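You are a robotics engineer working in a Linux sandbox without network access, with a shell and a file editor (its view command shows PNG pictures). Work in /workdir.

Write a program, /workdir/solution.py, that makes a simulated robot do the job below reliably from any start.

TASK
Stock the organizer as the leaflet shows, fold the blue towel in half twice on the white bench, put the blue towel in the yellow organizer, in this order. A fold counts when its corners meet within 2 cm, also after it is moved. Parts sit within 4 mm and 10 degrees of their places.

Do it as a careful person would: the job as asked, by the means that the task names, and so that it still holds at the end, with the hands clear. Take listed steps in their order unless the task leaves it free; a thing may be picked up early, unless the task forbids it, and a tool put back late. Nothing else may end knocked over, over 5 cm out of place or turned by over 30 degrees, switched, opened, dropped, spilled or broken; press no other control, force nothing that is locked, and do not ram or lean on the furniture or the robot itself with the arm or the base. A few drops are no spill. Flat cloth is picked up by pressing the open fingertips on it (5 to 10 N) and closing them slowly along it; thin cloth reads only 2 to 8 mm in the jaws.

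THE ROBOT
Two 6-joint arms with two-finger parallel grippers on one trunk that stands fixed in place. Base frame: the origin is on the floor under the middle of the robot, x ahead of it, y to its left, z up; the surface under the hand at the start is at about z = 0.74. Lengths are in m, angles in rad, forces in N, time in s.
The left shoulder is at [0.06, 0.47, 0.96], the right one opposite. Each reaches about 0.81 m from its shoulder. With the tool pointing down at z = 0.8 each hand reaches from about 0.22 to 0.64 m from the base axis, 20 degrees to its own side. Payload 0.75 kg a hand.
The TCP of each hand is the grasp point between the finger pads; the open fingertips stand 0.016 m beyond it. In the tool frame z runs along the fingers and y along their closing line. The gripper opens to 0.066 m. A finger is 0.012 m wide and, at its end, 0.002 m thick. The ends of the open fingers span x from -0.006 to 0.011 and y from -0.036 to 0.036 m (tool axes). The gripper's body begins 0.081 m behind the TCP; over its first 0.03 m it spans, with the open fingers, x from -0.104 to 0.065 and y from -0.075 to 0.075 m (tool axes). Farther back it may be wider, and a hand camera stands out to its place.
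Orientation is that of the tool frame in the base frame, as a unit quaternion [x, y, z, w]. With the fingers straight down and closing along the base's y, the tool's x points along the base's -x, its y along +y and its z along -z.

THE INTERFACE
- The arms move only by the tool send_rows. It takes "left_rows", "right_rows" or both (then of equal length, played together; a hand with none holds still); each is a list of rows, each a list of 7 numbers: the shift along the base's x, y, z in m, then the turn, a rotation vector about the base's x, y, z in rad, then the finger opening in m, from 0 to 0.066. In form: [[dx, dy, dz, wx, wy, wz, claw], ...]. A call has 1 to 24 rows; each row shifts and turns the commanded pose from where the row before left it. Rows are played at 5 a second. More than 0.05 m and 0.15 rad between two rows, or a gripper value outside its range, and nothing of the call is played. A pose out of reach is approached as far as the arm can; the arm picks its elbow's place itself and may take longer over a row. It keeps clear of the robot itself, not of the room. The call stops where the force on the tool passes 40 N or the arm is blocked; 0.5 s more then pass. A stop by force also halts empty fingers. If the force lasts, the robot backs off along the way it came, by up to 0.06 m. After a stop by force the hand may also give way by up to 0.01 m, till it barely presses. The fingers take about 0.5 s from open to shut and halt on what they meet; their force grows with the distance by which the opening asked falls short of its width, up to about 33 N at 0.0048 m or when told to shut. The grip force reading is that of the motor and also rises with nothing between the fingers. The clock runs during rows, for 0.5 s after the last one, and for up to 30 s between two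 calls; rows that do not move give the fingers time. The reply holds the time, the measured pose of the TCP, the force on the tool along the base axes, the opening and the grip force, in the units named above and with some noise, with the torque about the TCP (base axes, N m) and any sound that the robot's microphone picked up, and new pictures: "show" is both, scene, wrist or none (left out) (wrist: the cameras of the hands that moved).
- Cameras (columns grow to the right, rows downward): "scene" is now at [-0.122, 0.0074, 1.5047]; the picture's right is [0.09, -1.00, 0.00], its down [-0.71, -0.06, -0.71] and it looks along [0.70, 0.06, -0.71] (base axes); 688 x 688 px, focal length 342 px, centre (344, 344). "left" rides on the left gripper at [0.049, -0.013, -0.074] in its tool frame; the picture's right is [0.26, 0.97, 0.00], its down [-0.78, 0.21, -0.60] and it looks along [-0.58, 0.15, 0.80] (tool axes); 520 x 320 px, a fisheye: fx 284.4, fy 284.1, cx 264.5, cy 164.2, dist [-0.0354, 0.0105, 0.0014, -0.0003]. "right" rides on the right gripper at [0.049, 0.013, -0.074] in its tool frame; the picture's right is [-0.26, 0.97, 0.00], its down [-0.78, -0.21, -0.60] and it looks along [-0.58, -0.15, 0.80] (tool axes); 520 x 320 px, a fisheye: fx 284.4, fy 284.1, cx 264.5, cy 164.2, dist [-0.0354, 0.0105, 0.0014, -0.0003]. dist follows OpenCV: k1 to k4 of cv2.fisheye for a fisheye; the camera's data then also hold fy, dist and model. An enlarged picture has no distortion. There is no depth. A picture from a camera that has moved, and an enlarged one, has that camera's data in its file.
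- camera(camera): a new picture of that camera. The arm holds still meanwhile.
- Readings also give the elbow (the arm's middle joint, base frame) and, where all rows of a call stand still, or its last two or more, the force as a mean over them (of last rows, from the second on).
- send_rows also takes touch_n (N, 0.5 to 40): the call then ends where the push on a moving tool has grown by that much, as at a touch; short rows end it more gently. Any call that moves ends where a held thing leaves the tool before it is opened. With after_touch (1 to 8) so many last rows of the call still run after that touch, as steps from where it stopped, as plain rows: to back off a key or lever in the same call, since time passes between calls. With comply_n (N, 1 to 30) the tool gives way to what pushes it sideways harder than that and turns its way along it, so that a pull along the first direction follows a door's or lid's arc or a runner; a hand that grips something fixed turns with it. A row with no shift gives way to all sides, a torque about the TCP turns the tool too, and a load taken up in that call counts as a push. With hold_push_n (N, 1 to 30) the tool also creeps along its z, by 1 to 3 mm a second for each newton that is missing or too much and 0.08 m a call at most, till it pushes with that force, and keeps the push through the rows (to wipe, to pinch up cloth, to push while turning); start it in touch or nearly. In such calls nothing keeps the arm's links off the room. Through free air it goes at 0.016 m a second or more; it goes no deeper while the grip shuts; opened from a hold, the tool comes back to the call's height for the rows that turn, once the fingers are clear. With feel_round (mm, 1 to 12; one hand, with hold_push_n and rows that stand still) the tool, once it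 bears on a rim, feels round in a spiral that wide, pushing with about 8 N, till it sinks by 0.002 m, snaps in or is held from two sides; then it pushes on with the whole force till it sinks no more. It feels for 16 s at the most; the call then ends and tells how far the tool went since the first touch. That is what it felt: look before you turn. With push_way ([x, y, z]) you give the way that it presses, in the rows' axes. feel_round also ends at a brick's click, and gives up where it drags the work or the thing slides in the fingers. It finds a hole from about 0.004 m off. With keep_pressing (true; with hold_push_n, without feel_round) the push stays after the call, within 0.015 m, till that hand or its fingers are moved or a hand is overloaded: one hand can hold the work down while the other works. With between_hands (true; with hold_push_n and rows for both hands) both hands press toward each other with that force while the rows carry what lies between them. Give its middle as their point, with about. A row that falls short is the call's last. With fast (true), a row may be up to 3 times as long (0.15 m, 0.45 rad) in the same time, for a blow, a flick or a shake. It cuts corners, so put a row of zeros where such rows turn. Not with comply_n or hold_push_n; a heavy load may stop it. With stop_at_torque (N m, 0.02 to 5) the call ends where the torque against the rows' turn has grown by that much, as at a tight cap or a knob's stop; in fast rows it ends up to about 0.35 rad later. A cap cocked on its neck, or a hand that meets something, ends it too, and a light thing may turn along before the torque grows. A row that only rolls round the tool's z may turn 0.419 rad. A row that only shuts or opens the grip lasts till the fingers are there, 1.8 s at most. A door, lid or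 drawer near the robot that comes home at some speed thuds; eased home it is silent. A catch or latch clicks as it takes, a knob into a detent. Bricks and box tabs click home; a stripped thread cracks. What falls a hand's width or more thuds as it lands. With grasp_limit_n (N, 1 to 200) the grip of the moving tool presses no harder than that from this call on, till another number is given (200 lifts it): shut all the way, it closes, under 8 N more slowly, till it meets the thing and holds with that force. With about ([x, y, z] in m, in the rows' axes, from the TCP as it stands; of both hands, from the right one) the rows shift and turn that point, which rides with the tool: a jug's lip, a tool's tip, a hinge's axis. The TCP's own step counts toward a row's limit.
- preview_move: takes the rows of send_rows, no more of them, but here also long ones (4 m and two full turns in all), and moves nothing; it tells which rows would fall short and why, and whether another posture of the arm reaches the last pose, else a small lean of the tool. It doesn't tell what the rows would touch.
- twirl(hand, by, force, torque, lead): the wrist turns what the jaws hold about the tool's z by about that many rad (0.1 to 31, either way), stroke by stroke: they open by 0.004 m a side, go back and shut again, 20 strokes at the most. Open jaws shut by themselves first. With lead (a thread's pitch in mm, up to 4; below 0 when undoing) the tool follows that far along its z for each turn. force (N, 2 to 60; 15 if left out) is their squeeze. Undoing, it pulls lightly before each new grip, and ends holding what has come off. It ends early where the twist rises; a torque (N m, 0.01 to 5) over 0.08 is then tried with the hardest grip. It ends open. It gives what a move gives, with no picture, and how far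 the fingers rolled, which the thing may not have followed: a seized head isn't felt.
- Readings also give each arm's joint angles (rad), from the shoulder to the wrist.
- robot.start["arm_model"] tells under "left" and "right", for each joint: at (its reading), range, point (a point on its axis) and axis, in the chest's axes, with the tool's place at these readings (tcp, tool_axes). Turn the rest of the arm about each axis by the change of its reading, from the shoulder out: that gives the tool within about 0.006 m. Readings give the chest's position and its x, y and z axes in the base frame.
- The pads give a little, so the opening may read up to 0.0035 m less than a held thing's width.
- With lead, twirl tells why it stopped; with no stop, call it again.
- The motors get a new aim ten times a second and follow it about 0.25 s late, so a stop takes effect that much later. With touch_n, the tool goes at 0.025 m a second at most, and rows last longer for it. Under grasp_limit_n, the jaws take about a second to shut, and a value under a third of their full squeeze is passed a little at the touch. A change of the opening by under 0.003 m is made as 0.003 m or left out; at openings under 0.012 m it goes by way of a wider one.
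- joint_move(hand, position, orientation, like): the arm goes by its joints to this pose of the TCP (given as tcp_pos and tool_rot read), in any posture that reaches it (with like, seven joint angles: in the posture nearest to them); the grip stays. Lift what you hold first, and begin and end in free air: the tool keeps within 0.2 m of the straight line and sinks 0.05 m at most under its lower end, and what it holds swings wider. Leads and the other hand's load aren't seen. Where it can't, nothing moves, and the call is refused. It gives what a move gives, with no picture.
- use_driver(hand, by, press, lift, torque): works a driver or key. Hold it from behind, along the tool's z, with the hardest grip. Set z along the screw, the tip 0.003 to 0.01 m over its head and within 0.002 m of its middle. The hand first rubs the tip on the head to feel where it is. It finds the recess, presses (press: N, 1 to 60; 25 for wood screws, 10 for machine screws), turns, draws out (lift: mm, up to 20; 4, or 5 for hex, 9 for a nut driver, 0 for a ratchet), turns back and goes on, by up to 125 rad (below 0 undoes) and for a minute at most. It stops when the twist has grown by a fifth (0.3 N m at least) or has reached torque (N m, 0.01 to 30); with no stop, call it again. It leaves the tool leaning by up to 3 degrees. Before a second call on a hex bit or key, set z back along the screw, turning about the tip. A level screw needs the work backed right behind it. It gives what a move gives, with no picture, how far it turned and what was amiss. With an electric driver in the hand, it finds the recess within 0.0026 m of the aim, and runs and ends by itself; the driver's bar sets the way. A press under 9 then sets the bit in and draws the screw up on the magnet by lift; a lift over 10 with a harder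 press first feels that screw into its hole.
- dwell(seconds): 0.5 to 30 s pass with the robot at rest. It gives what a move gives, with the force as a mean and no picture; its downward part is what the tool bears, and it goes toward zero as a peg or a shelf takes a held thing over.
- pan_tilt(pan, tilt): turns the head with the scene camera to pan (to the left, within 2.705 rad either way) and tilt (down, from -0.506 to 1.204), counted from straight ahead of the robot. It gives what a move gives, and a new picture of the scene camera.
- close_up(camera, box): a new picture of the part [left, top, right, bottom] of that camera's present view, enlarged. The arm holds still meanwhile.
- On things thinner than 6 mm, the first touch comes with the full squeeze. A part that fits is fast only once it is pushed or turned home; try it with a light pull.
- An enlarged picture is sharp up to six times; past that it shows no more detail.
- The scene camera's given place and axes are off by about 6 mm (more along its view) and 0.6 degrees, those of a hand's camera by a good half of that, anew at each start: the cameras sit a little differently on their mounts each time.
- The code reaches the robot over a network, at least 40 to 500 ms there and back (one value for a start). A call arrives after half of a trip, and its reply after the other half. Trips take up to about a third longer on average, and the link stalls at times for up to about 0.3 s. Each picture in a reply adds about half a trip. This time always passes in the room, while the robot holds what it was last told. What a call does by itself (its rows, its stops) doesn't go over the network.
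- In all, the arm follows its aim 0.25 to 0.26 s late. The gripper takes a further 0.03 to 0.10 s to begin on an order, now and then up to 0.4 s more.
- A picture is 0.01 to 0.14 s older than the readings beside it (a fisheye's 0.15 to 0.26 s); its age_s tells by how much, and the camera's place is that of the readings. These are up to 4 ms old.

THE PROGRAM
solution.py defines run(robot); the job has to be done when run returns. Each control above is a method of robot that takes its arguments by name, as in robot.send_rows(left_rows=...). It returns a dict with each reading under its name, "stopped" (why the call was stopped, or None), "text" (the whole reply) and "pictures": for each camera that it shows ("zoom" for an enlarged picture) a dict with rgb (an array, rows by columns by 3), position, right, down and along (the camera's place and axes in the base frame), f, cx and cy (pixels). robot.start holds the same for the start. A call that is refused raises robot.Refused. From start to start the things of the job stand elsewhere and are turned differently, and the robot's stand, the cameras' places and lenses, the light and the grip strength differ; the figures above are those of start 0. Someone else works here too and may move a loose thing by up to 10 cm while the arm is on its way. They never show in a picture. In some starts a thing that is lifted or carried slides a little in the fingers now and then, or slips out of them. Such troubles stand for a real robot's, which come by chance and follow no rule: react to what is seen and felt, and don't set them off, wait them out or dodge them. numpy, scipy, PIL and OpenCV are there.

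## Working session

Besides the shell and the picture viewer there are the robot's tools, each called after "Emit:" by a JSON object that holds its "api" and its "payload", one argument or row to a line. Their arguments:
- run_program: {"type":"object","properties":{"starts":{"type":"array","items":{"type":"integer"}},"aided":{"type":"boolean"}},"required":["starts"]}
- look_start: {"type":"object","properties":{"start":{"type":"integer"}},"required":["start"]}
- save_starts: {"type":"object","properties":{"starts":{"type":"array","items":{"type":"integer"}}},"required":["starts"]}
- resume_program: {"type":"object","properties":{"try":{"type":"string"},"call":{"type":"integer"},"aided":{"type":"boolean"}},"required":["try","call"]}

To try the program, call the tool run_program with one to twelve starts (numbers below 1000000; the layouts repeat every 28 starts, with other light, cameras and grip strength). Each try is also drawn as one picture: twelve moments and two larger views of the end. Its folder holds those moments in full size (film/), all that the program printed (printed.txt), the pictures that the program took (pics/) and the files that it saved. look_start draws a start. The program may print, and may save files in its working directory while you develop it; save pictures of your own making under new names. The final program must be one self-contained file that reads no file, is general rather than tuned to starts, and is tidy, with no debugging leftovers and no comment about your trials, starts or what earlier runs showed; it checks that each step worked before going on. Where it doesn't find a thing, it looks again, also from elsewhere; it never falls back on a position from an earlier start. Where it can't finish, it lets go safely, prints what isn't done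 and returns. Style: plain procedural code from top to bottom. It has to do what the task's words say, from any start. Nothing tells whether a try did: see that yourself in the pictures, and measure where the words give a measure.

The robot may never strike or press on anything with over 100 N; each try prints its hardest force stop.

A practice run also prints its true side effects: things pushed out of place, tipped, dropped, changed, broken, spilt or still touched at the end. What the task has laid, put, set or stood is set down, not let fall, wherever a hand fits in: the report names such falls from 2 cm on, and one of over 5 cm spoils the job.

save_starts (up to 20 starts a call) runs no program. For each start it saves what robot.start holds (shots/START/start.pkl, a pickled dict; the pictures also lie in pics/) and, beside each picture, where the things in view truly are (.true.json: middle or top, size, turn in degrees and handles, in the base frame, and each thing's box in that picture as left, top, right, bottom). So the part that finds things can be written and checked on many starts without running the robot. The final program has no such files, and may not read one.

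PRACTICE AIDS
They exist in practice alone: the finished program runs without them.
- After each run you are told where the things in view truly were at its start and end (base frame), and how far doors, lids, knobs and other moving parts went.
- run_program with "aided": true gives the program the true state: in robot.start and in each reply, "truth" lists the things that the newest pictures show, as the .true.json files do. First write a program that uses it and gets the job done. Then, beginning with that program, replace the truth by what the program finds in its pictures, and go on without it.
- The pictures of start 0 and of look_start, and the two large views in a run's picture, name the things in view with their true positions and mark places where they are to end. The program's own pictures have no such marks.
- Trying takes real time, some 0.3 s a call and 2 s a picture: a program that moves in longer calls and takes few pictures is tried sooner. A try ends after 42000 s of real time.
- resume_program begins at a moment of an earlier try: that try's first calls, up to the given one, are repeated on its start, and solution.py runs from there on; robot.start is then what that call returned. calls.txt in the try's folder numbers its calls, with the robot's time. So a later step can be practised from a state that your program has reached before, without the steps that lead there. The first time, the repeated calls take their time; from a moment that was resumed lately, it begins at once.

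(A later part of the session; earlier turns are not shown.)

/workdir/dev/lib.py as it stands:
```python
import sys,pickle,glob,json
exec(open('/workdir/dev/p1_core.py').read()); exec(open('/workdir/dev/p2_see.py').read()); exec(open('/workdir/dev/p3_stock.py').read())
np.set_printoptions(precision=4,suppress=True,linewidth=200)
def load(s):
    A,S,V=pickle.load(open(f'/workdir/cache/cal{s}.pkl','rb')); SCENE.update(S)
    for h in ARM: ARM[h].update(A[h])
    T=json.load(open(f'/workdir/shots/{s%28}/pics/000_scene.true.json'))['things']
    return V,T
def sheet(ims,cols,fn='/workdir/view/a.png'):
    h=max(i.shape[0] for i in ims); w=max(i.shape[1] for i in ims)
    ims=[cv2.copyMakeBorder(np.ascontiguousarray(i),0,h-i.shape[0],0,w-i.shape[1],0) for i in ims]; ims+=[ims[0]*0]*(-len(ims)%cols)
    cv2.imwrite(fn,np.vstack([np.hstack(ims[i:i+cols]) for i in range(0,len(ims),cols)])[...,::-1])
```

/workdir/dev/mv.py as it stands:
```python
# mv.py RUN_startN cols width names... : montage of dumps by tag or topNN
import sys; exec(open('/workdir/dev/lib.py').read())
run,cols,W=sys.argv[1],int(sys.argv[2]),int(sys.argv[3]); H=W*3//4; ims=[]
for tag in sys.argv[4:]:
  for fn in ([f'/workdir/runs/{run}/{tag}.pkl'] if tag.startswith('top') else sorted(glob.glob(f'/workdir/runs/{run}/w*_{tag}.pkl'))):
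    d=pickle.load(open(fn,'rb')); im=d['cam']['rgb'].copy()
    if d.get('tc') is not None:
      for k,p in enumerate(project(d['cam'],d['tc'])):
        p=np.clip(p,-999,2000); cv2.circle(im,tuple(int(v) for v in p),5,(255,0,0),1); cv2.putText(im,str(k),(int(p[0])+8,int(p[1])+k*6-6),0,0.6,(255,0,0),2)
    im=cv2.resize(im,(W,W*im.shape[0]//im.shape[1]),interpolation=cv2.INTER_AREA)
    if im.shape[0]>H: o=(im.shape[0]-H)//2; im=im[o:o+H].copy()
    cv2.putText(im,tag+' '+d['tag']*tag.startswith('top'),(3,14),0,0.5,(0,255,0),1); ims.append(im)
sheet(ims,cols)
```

```bash
cd /workdir && cut -c1-260 runs/043_start0/log.txt; python3 dev/mv.py 043_start0 4 400 up_s over_s again_l again_r low_s low_l low_r open_s open_l open_r F2_above top01
```

```text
195 VARIANT a
203     down ([1, -2, -3], [-7, -5, 1])
207    shoved left [5, -5, -1] [-16, 2, 9] [-13.7  10.8  16.7]
213   TURNED 1-2[13,7,9] 0-3[7,-2,7] (array([0.4614, 0.1115]), 0.3050512969493866, 0.1668228954076767, np.float64(3.140354017366797))
213 TOP 0 turned 0.49 [606, 194, 748, 320, 193, 750, 307, 186, 741, 599, 196, 741]
218    over left ([0, 0], 'c2[-3,1,-1]')
218    over right ([3, 4], 'c2[-29,153,-1]')
221     down ([2, -1, -2], [-11, -10, 0]) ([1, 3, -1], [19, 1, 2])
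231     closed ('left', 0.0032, 'c1[-5,4,20]') ('right', 0.0035, 'c1[-23,114,26]')
231    held [-21, 18] [22, 16] 1-2[9,-4,6] 0-3[-3,4,4]
231    held [586, 197, 746, 326, 172, 769, 317, 176, 763, 589, 193, 742] [0.0032, 0.0035] 1-2[9,-4,6] 0-3[-3,4,4]
236    gap [48]
236    up [428, 200, 750, 276, 160, 883, 272, 150, 883, 434, 198, 743] [0.0035, 0.0035] 2-1[-4,-10,0] 0-3[-6,2,7]
242    gap [72]
242    over [424, 200, 748, 371, 181, 835, 371, 178, 836, 430, 198, 743] [] 2-1[0,-3,1] 0-3[-6,2,5]
242    expected [463, 208] c3[-33,-11,1]
246    gap [88]
246    placed [0, -4, 1] [-3, 4, 8] c2[5,12,13] [array([-0.4192, -0.5841, -0.695 ]), array([-0.2574,  0.6091, -0.7502])]
246    low [422, 200, 749, 388, 176, 772, 388, 174, 772, 429, 198, 745] [0.0022, 0.0032] 1-0[-34,-24,23] 2-0[-34,-26,23] 2-1[0,-2,0] 0-3[-7,2,4] 1-3[-41,-22,27] 2-3[-41,-24,27]
249    open [423, 201, 748, 427, 169, 750, 432, 165, 750, 429, 199, 744] [0.0302, 0.03] 1-0[4,-32,2] 2-0[9,-36,2] 2-1[5,-4,0] 0-3[-6,2,4] 1-3[-2,-30,6] 2-3[3,-34,6]
258 TOP 1 F2 0.25 [423, 201, 747, 426, 170, 746, 431, 166, 747, 429, 199, 743]
258 F2 2-0[8,-35,0] 0-1[-3,31,1] 2-1[5,-4,1] 0-3[-6,2,4] 1-3[-3,-29,3] 2-3[2,-33,4] (array([0.3964, 0.0893]), 0.19174575805664062, 0.14350087940692902, np.float64(1.9048173144056324))
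```

View /workdir/view/a.png

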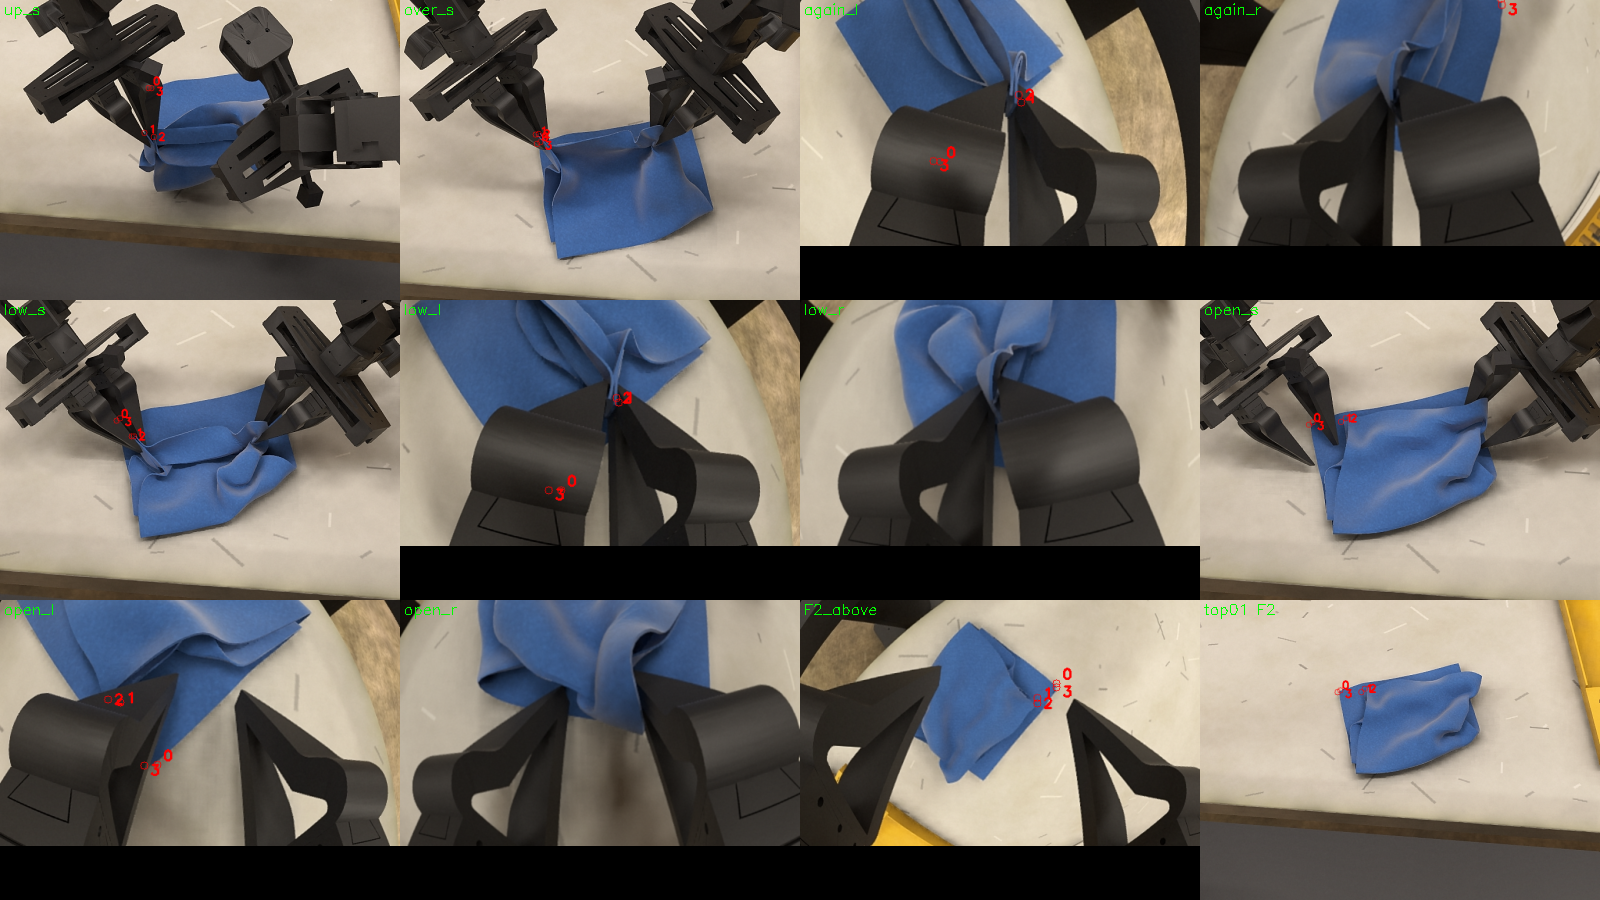

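```bash
cd /workdir; ls dev; wc -l dev/p*.py dev/x_*.py dev/e22.py dev/e23.py; cat dev/e23.py; cat dev/e22.py
```

```text
an1.py
an2.py
an3.py
an4.py
an5.py
an6.py
an7.py
an8.py
b.sh
base.py
c1.py
c2.py
c3.py
c4.py
c5.py
cal0.py
cal1.py
cloth.py
copt.py
crop.py
cz.py
e1.py
e10.py
e11.py
e12.py
e13.py
e14.py
e15.py
e16.py
e17.py
e18.py
e19.py
e2.py
e20.py
e21.py
e22.py
e23.py
e3.py
e4.py
e5.py
e6.py
e7.py
e8.py
e9.py
jit.py
kin0.py
kv.py
lib.py
mock.py
mont.py
motion.py
mv.py
old
old_p5_026.py
p1_core.py
p2_see.py
p3_stock.py
p4_slide.py
p5_towel.py
p6_fold.py
pm.py
queue.json
s1.py
sc.py
sheet0.py
show.py
t1.py
t12.py
t14.py
t18.py
t22.py
t_push.py
tops.py
tx1.py
tx2.py
tx3.py
v1.py
v10.py
v11.py
v2.py
v3.py
v4.py
v5.py
v6.py
v7.py
v8.py
v9.py
wv.py
x_dev.py
x_resume.py
x_towel.py
y_grips.py
y_hem.py
y_scoop.py
   482 dev/p1_core.py
   372 dev/p2_see.py
   497 dev/p3_stock.py
   132 dev/p4_slide.py
   567 dev/p5_towel.py
   267 dev/p6_fold.py
     8 dev/pm.py
    64 dev/x_dev.py
    14 dev/x_resume.py
    31 dev/x_towel.py
    41 dev/e22.py
    46 dev/e23.py
  2521 total

def far_corners(outline):
    pair = near_corners(-outline)
    return {hand: dict(pair[other], point=-pair[other]['point'], inward=-pair[other]['inward']) for hand, other in zip(ARM, list(ARM)[::-1])}
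def corner_in(camera, corner, within=0.025):
    grid = level_grid(corner['point'], within + 0.007, 0.0005, CLOTH)
    blue = cv2.morphologyEx(is_blue(sample(camera, grid)).astype(np.uint8), cv2.MORPH_OPEN, np.ones((3, 3)))
    shifts = grid[blue > 0, :2] - corner['point']
    if len(shifts) < 200:
        return None
    depth = shifts @ corner['inward'] + 0.3 * np.abs(cross(shifts, corner['inward']))
    shift = shifts[depth < depth.min() + 0.001].mean(0)
    return corner['point'] + shift if norm(shift) < within else None
def hands_gap():
    G = gripper_points(0.02); c = [tcp(h)[0] + G @ tcp(h)[1].T for h in ARM]
    return mm(cKDTree(c[0]).query(c[1])[0].min())
def fold(robot, pair, length, layers, fold1=fold):
    if layers == 1: return fold1(robot, pair, length, 1)
    grips = take_pair(robot, pair, 2)
    if grips is None: return False
    along, ahead = frame_of(pair); turn = bearing(ahead)
    width = norm((tips('left') - tips('right'))[:2])
    crease = fold_corner()[0] + 0.03; start = (tips('left') + tips('right'))[:2] / 2; back = (crease - start[0]) / ahead[0]
    def lead(stations, step=0.02):
        ok = lead_cloth(robot, {hand: [[*(start + (back + x) * ahead + SIDE[hand] * width / 2 * along), BENCH + z, turn + SIDE[hand] * turns[k][0], turns[k][1]] for x, z, *turns in stations] for k, hand in enumerate(ARM)}, step)
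        log('   gap', hands_gap()); return ok
    lead([(-back - 0.005, 0.05, (-0.5, 0.0), (-0.785, 0.68)), (-0.03, 0.12, (0.7, -0.4), (-0.6, 0.68))]); peek(robot, 'up', list(ARM))
    lead([(0.01, 0.115, (0.8, -0.55), (0.2, 0.3)), (0.06, 0.08, (0.8, -0.65), (0.9, -0.3))]); peek(robot, 'over', [])
    lying = {hand: {'point': pair[hand]['point'] + ((crease - pair[hand]['point'][0]) / ahead[0] + length / 2) * ahead, 'inward': unit(-ahead - SIDE[hand] * along)} for hand in ARM}
    log('   expected', mm(lying['left']['point']), nearest_true(at(lying['left']['point'], CLOTH)))
    T = tc(); lying['right']['point'] += (T[[0, 3], :2].mean(0) if T[0, 2] < 0.76 and 'mock' not in os.getcwd() else lying['left']['point']) - lying['left']['point']; lying['left']['point'] = lying['right']['point'] + edge_length(pair) * along
    for hand in ARM: dump(hand_view(robot, hand), 'again_' + hand[0])
    places = {'left': lying['left']['point'] + 0.036 * lying['left']['inward']}; places['right'] = places['left'] - width * along
    lead_cloth(robot, {hand: [[*(places[hand] - d * ahead), BENCH + z, turn + SIDE[hand] * yaw, lean] for d, z in ((0.015, 0.04), (0, 0.018))] for hand, yaw, lean in (('left', 0.8, -0.8), ('right', 1.0, -0.6))}, 0.015); log('   gap', hands_gap())
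    log('   placed', *[mm(tips(h) - at(places[h], BENCH + 0.018)) for h in places], nearest_true(tips('left')), [tcp(h)[1][:, 2] for h in ARM]); peek(robot, 'low', list(ARM))
    send(robot, {hand: [ARM[hand]['read']] * 3 for hand in ARM}, {hand: [0.012, 0.03] for hand in ARM}); peek(robot, 'open', list(ARM))
    follow(robot, {hand: line(hand, tcp(hand), (tcp(hand)[0] - 0.05 * tcp(hand)[1][:, 2], tcp(hand)[1]), 0.015) for hand in ARM})
    leave_cloth(robot, list(ARM))
    TOWEL['middle'] = (lying['left']['point'] + lying['right']['point']) / 2 - length / 4 * ahead
    return True
_peek = peek
def peek(robot, tag, hands=(), half=0.2, at_=None):
    _peek(robot, tag, hands, half, (tcp('left')[0] + tcp('right')[0]) / 2 - [0, 0, 0.03] if not hands and at_ is None else at_)

def finish(robot, outline):
    from_above(robot, outline, 'F2')

VAR = ['']
def pop():
    Q = json.load(open('/workdir/dev/queue.json'))
    if 'mock' not in os.getcwd(): json.dump(Q[1:], open('/workdir/dev/queue.json', 'w'))
    return Q[int(os.environ.get('V', 0))]
def further(robot, lying, width, y):
    if 'far' in VAR[0]:
        x = lying['left']['point'][0]
        lead_edge(robot, [(x + 0.17, 0.08), (x + 0.215, 0.04)], width, y)
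        camera = scene_zoom(robot, np.array([x + 0.06, y, CLOTH]), 0.24); dump(camera, 'half'); lying.update(near_corners(towel_outline(camera)))
        log('   further', *[mm(c['point']) for c in lying.values()], true_gaps())
def from_above(robot, outline, tag):
    middle = at(box_of(outline)[0], CLOTH); yaw = bearing(middle - SHOULDER['left']); axes = tool(yaw, -0.3)
    mount = ARM['left']['camera']; position = middle + [0, 0, 0.27] - 0.08 * at(heading(yaw), 0) - axes @ mount['pos']
    while not reaches('left', position, axes) and position[0] > 0.2:
        position = position - 0.01 * at(heading(yaw), 0); axes = rot(-0.035 * at(heading(yaw + np.pi / 2), 0)) @ axes
    move(robot, 'left', position, axes, 0.048, grip=OPEN); dump(hand_view(robot, 'left'), tag + '_above')
def pat(robot, corner, inset, opening, across):
    yaw = bearing(corner['inward']) + np.pi / 2 * (not across)
    pose = level_tips('left', at(corner['point'] + inset * corner['inward'], CLOTH + 0.004), yaw)
    if pose is None: return log('pat out of reach')
    grips = {'left': {'pose': pose, 'yaw': yaw, 'opening': opening}}
    hover(robot, grips); press_down(robot, grips)
    rub(robot, {'left': (opening + 0.016, (0, 0))}, 7); peek(robot, 'pat', ['left']); leave_cloth(robot, ['left'])
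def show(robot, tag):
    outline = look_at_towel(robot); snap(tag); log(tag, true_gaps(), box_of(outline)); return outline
def finish(robot, outline):
    from_above(robot, outline, 'F2')
    if 'pat0' in VAR[0]: pat(robot, near_corners(outline)['left'], 0.022, 0.004, True); outline = show(robot, 'PAT0')
    square_corners(robot, outline); outline = show(robot, 'SQUARED')
    if 'pat1' in VAR[0]: pat(robot, near_corners(outline)['left'], 0.018, 0.004, True); outline = show(robot, 'PAT1')
    log('IN', put_towel_in(robot))
    return True
def run(robot):
    v = VAR[0] = pop(); resumed(robot, '026_start0/top02.pkl' if 'all' in v else '026_start0/top03.pkl'); log('VARIANT', v)
    for h in ARM: ARM[h]['camera'] = mounted(hand_view(robot, h), tcp(h))
    try:
        if 'all' in v: return fold_towel(robot)
        if fold_again(robot, look_at_towel(robot), 0.297): finish(robot, show(robot, 'F2'))
    except GiveUp as e: log('GIVEUP', e)
```

```bash
cd /workdir; cat dev/p6_fold.py
```

```text
# ---------------------------------------------------------------- folding the towel

def full_edge(pair):
    """Which of the towel's sides lies flat between these corners, or None."""
    side = int(edge_length(pair) > 0.306)
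    square = all(abs(corner['angle'] - np.pi / 2) < 0.4 for corner in pair.values())
    return side if square and -0.024 < edge_length(pair) - SIDES[side] < 0.012 else None


def gathering(hand, corner):
    """The grip that gathers a ridge across a flat corner, its inner finger standing still. It leaves the corner flat. Or None."""
    options, opening = [], 0.052
    for skew in (0, 0.2, -0.2, 0.4, -0.4):
        way = heading(bearing(corner['inward']) + skew)
        yaw = bearing(way) + SIDE[hand] * np.pi / 2
        pose = level_tips(hand, at(corner['point'] + 0.014 * corner['inward'] + opening / 2 * way, CLOTH), yaw, most=0.6)
        if pose is not None:
            options.append((effort(hand, pose) + 2 * abs(skew), {'pose': pose, 'yaw': yaw, 'opening': opening, 'drift': opening / 2 * way}))
    return min(options, key=lambda option: option[0], default=(0, None))[1]


def straddling(hand, corner):
    """The grip with a finger on either side of a corner, which takes all of its layers. Or None."""
    yaw, lean = bearing(corner['inward']), 0.2 if hand == 'left' else 0.62      # leaning so, the two hands keep apart
    pose = level_tips(hand, at(corner['point'] + 0.025 * corner['inward'], CLOTH), yaw, lean, 0.95)
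    return pose and {'pose': pose, 'yaw': yaw, 'lean': lean, 'opening': OPEN, 'drift': np.zeros(2)}


def pair_grips(pair, layers):
    """Both hands' grips for two flat corners, or None."""
    grips = {hand: gathering(hand, corner) if layers == 1 else straddling(hand, corner) for hand, corner in pair.items()}
    return grips if all(grips[hand] and room_at(pair[hand]['point']) > -0.002 for hand in ARM) else None


def take_pair(robot, pair, layers):
    """Takes two flat corners. Returns for each hand its grip, with how far it holds along the edge and behind it. Or None."""
    grips, (along, ahead) = pair_grips(pair, layers), frame_of(pair)
    for hand, camera in hover(robot, grips).items():
        seen = corner_in(camera, pair[hand])
        dump(camera, 'over_' + hand[0]); log('   over', hand, seen is not None and (mm(seen - pair[hand]['point']), nearest_true(at(seen, CLOTH))))
        if seen is None or norm(seen - pair[hand]['point']) > 0.02:
            return None
        position, axes = grips[hand]['pose']
        grips[hand].update(pose=(position + at(seen - pair[hand]['point'], 0), axes), corner=seen)
    if not close_on_cloth(robot, grips, *((12, 0.007) if layers == 1 else (7, 0.011))):
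        return None
    for hand, grip in grips.items():
        grip['held'] = np.array([along, ahead]) @ (tips(hand)[:2] - grip['corner'])
        grip['drift'] = grip['drift'] @ rot_z(grip['yaw'])[:2, :2]
    log('   held', *[mm(grip['held']) for grip in grips.values()], true_gaps()); peek(robot, 'held', list(ARM))
    return grips


def places_on(lying, grips, width, layers):
    """Where the fingertips go to lay the held corners on the lying ones. With two layers, the left ones count alone."""
    frame = np.array(frame_of(lying))
    places = {hand: lying[hand]['point'] + (grips[hand]['held'] - [0, 0.007 if layers == 1 or hand == 'right' else 0]) @ frame for hand in ARM}
    way = unit(places['left'] - places['right'])
    middle = (places['left'] + places['right']) / 2 if layers == 1 else places['left'] + (0.003 - width / 2) * way
    return {hand: middle + SIDE[hand] * width / 2 * way for hand in ARM}


def fold(robot, pair, length, layers):
    """Hangs the towel from these corners, lays half of it down and brings them onto the two that lie. Tells whether it did."""
    grips = take_pair(robot, pair, layers)
    if grips is None:
        return False
    width, level = norm((tips('left') - tips('right'))[:2]) - 0.001, CLOTH + 0.004 * layers
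    y = fold_corner()[1] + edge_length(pair) / 2 + 0.01 * layers
    hanging = length - np.mean([grip['held'][1] for grip in grips.values()])
    lying = hang_and_lay(robot, width, hanging, y) if layers == 1 else hang_and_lay(robot, width, hanging - 0.034, y, 0.34)
    if lying is None or abs(edge_length(lying) - edge_length(pair)) > 0.03:
        lay_rest(robot, lying)
        return False
    if layers == 2: further(robot, lying, width, y)  #dev
    places, ahead = places_on(lying, grips, width, layers), frame_of(lying)[1]
    yaws = {hand: ARM[hand]['yaw'] + bearing(ahead) for hand in ARM}
    if not lead_cloth(robot, {hand: [[*(places[hand] + more * ahead), level + z, yaws[hand]]
                                     for more, z in ((0.06, 0.07), (0.012, 0.034), (-0.003, 0.016))] for hand in ARM}):
        lay_rest(robot, lying)
        return False
    for hand in ARM:
        camera = hand_view(robot, hand)
        seen = corner_in(camera, lying[hand])
        dump(camera, 'again_' + hand[0]); log('   again', hand, seen is not None and (mm(seen - lying[hand]['point']), nearest_true(at(seen, CLOTH))))
        lying[hand]['point'] = lying[hand]['point'] if seen is None else seen
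    places = places_on(lying, grips, width, layers)
    for z in (0.006, 0):
        lead_cloth(robot, {hand: [[*places[hand], level + z, yaws[hand]]] for hand in ARM}, 0.012)
    log('   placed', *[mm(tips(h) - at(places[h], level)) for h in places], nearest_true(tips('left'))); peek(robot, 'low', list(ARM))
    if layers == 1:
        rub(robot, {hand: (min(grip['opening'] + 0.004, OPEN), -1.08 * rot_z(yaws[hand])[:2, :2] @ grip['drift'])
                    for hand, grip in grips.items()}, 7)
        leave_cloth(robot, list(ARM))
    else:
        let_go(robot, list(ARM), 0.04)
    TOWEL['middle'] = (lying['left']['point'] + lying['right']['point']) / 2 + length / 4 * ahead
    return True


def turn_to(robot, outline, front, goal, place, within=0.25):
    """Shoves the folded towel to a place, with the side that faces the heading front toward the heading goal.
    Returns its outline and that side's heading."""
    for _ in range(3):
        middle, _, _, angle = box_of(outline)
        front += wrap(4 * (angle - front)) / 4
        turn = wrap(goal - front)
        if abs(turn) < within and norm(place - middle) < 0.03:
            break
        if not any(shove(robot, middle, middle + share * (place - middle), turn) for share in (1, 0.7, 0.4, 0)):
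            shove(robot, middle, place, 0)
            turn = 0
        outline, front = look_at_towel(robot), front + turn
        log('  TURNED', true_gaps(), box_of(outline))
    return outline, front + wrap(4 * (box_of(outline)[3] - front)) / 4


def fold_again(robot, outline, length):
    """Turns the folded towel so that its open side faces left, and folds it from its near end. Tells whether it did."""
    place = fold_corner() + [length / 2 + 0.02, 0.11]
    outline, _ = turn_to(robot, outline, 0, -np.pi / 2, place)
    for _ in range(2):
        pair = near_corners(outline)
        snap('turned')
        if pair_grips(pair, 2) is not None and fold(robot, pair, length, 2):
            return True
        outline = look_at_towel(robot)
        if not is_folded(outline, 1):
            break
    return False


def square_corners(robot, outline):
    """Closes the fingers once on the pile of the four corners, which pushes their edges level."""
    corner = near_corners(outline)['left']
    grips = {'left': straddling('left', corner)}
    seen = grips['left'] and corner_in(hover(robot, grips)['left'], corner)
    if seen is not None:
        grips['left']['pose'] = grips['left']['pose'][0] + at(seen - corner['point'], 0), grips['left']['pose'][1]
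        press_down(robot, grips)
        rub(robot, {'left': (0, grips['left']['drift'])}, 7); peek(robot, 'squared', ['left'])
        raise_tips(robot, ['left'], 0.006)
        let_go(robot, ['left'], 0.04)


def is_folded(outline, times):
    """Whether the outline is that of the towel folded so many times."""
    _, long, short, _ = box_of(outline)
    sizes = [SIDES / [1, 2], SIDES[::-1] / [1, 2]] if times == 1 else [SIDES[::-1] / 2]
    over = [np.array([long, short]) - size for size in sizes]
    return area_of(outline) > 0.86 * long * short and any((-0.015 < more).all() and (more < 0.02 + 0.006 * times).all() for more in over)


def open_towel(robot, outline, state):
    """Does one thing toward laying the towel flat: spreads it from two corners, drags it by one or shakes it out."""
    score, pair = best_pair(outline)
    drag = plan_drag(outline, state['drags']) if score < 0.3 * 0.75 ** len(state['drags']) else None
    state['tries'] += 1
    if (state['tries'] > 4 and score < 0.5) or state['tries'] > 7 or (drag is None and score < 0.1):
        snap('shake %.2f' % score)
        shake_out(robot, outline)
        state.update(drags=[], tries=0)
    elif drag is not None:
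        snap('drag %.2f' % score, [(drag['corner']['point'], drag['end'])])
        if not drag_towel(robot, drag):
            return
        state['drags'] = [(rot_z(drag['turn'])[:2, :2] @ way, 0.6 * weight) for way, weight in state['drags'] + [(-unit(drag['body']), 1.6)]]
    else:
        snap('pair %.2f' % score, [(pair['right']['point'], pair['left']['point'])])
        if not spread_towel(robot, pair):
            return
        state.update(drags=[], spread=True)
    TOWEL['missed'].clear()


def fold_towel(robot):
    """Opens the heap and folds the towel twice. Tells whether the folds came out right."""
    state = {'drags': [], 'tries': 0}
    for _ in range(40):
        outline = look_at_towel(robot)
        pair, spread = near_corners(outline), state.pop('spread', False)
        log('LOOK', 'area %.2f' % (area_of(outline) / SIDES.prod()), mm(edge_length(pair)), ['%.0f' % np.degrees(c['angle']) for c in pair.values()], [mm(c['straight']) for c in pair.values()], mm(pair['right']['point']), pair_grips(pair, 1) is not None)
        if (full_edge(pair) is None or area_of(outline) < (0.45 if spread else 0.7) * SIDES.prod()
                or min(min(corner['straight']) for corner in pair.values()) < 0.04 or pair_grips(pair, 1) is None):
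            open_towel(robot, outline, state)
            continue
        snap('fold', [(pair['right']['point'], pair['left']['point'])])
        width, length = np.roll(SIDES, full_edge(pair))
        if not fold(robot, pair, length, 1):
            state['spread'] = True
            continue
        outline = look_at_towel(robot)
        snap('F1'); log('FOLD1', true_gaps(), box_of(outline), is_folded(outline, 1))
        if is_folded(outline, 1) and fold_again(robot, outline, width):
            outline = look_at_towel(robot)
            snap('F2'); log('FOLD2', true_gaps(), box_of(outline), is_folded(outline, 2))
            return finish(robot, outline)  #dev
        state['tries'] = 0
    return False


# ---------------------------------------------------------------- putting the towel away

TRAY, HALF_TRAY = np.array([0.055, 0]), np.array([0.106, 0.123])


def tray_entry():
    """The heading over the tray's nearest free wall, and how far that wall is from the tray's middle."""
    walls = ((-np.pi / 2, HALF_TRAY[1]), (np.pi, HALF_TRAY[0]), (np.pi / 2, HALF_TRAY[1]))
    return min(((wrap(ORGANIZER['pose'][2] + way), half) for way, half in walls), key=lambda wall: abs(wall[0] + np.pi / 2))


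def crease_grip(point, front):
    """The grip on the middle of a crease that faces a heading: one finger on the towel, one on the bench. Or None."""
    yaw, opening = wrap(front + np.pi / 2), 0.05
    pose = level_tips('right', at(point - 0.013 * heading(front), CLOTH + 0.001), yaw)
    return pose and {'pose': rolled(pose, yaw, 0.14), 'yaw': yaw, 'opening': opening, 'drift': -opening / 2 * heading(front)}


def draw_into_tray(robot, outline, front):
    """Takes the folded towel by the crease that faces this heading and draws it over the wall into the tray."""
    middle, way, (entry, half), tray = box_of(outline)[0], heading(front), tray_entry(), on_organizer(TRAY, 0)[:2]
    depth = ((outline - middle) @ way)[np.abs(cross(way, outline - middle)) < 0.01].max()
    grips = {'right': crease_grip(middle + depth * way, front)}
    if grips['right'] is None:
        return False
    hover(robot, grips)
    if not close_on_cloth(robot, grips, 8):
        return False
    peek(robot, 'T1', ['right'])
    stations = ((-half - 0.027, 0.805), (-0.05, 0.8), (0.045, 0.78), (0.045, FLOOR + 0.008))
    lead_cloth(robot, {'right': [[*tips('right')[:2], 0.795, ARM['right']['yaw']]]
                       + [[*(tray + along * heading(entry)), z, entry + np.pi / 2] for along, z in stations]}, 0.02)
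    peek(robot, 'T3', ['right'])
    rub(robot, {'right': (0.036, 0.018 * heading(entry))}, 4)
    leave_cloth(robot, ['right'])
    TOWEL['middle'] = tray
    return True


def beyond_tray(outline):
    """How far the outline reaches over the tray's walls."""
    return (np.abs(in_organizer(outline) - TRAY) - HALF_TRAY).max()


def put_towel_in(robot):
    """Puts the folded towel, whose last crease faces away from the robot, in the tray. Tells whether it lies within the walls."""
    front, outline = 0, look_at_towel(robot)
    for _ in range(6):
        (entry, half), tray, middle = tray_entry(), on_organizer(TRAY, 0)[:2], box_of(outline)[0]
        if beyond_tray(outline) < 0.006:
            return True
        if beyond_tray(middle[None]) < -0.03:
            shove(robot, middle, tray, 0, FLOOR + 0.002)
        else:
            if organizer_gap(outline).min() > -0.02:
                place = tray - (half + 0.125) * heading(entry)
                while crease_grip(place + 0.11 * heading(entry) + [0.02, 0.02], entry) is None and place[0] > 0.4:
                    place = place - [0.01, 0]
                outline, front = turn_to(robot, outline, front, entry, place, 0.2)
                snap('staged')
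            draw_into_tray(robot, outline, front + wrap(4 * (box_of(outline)[3] - front)) / 4)
        outline = look_at_towel(robot)
        snap('T', mid=(0.52, -0.15)); log('PUT', true_gaps(), box_of(outline), mm(beyond_tray(outline)))
    return beyond_tray(outline) < 0.006
```

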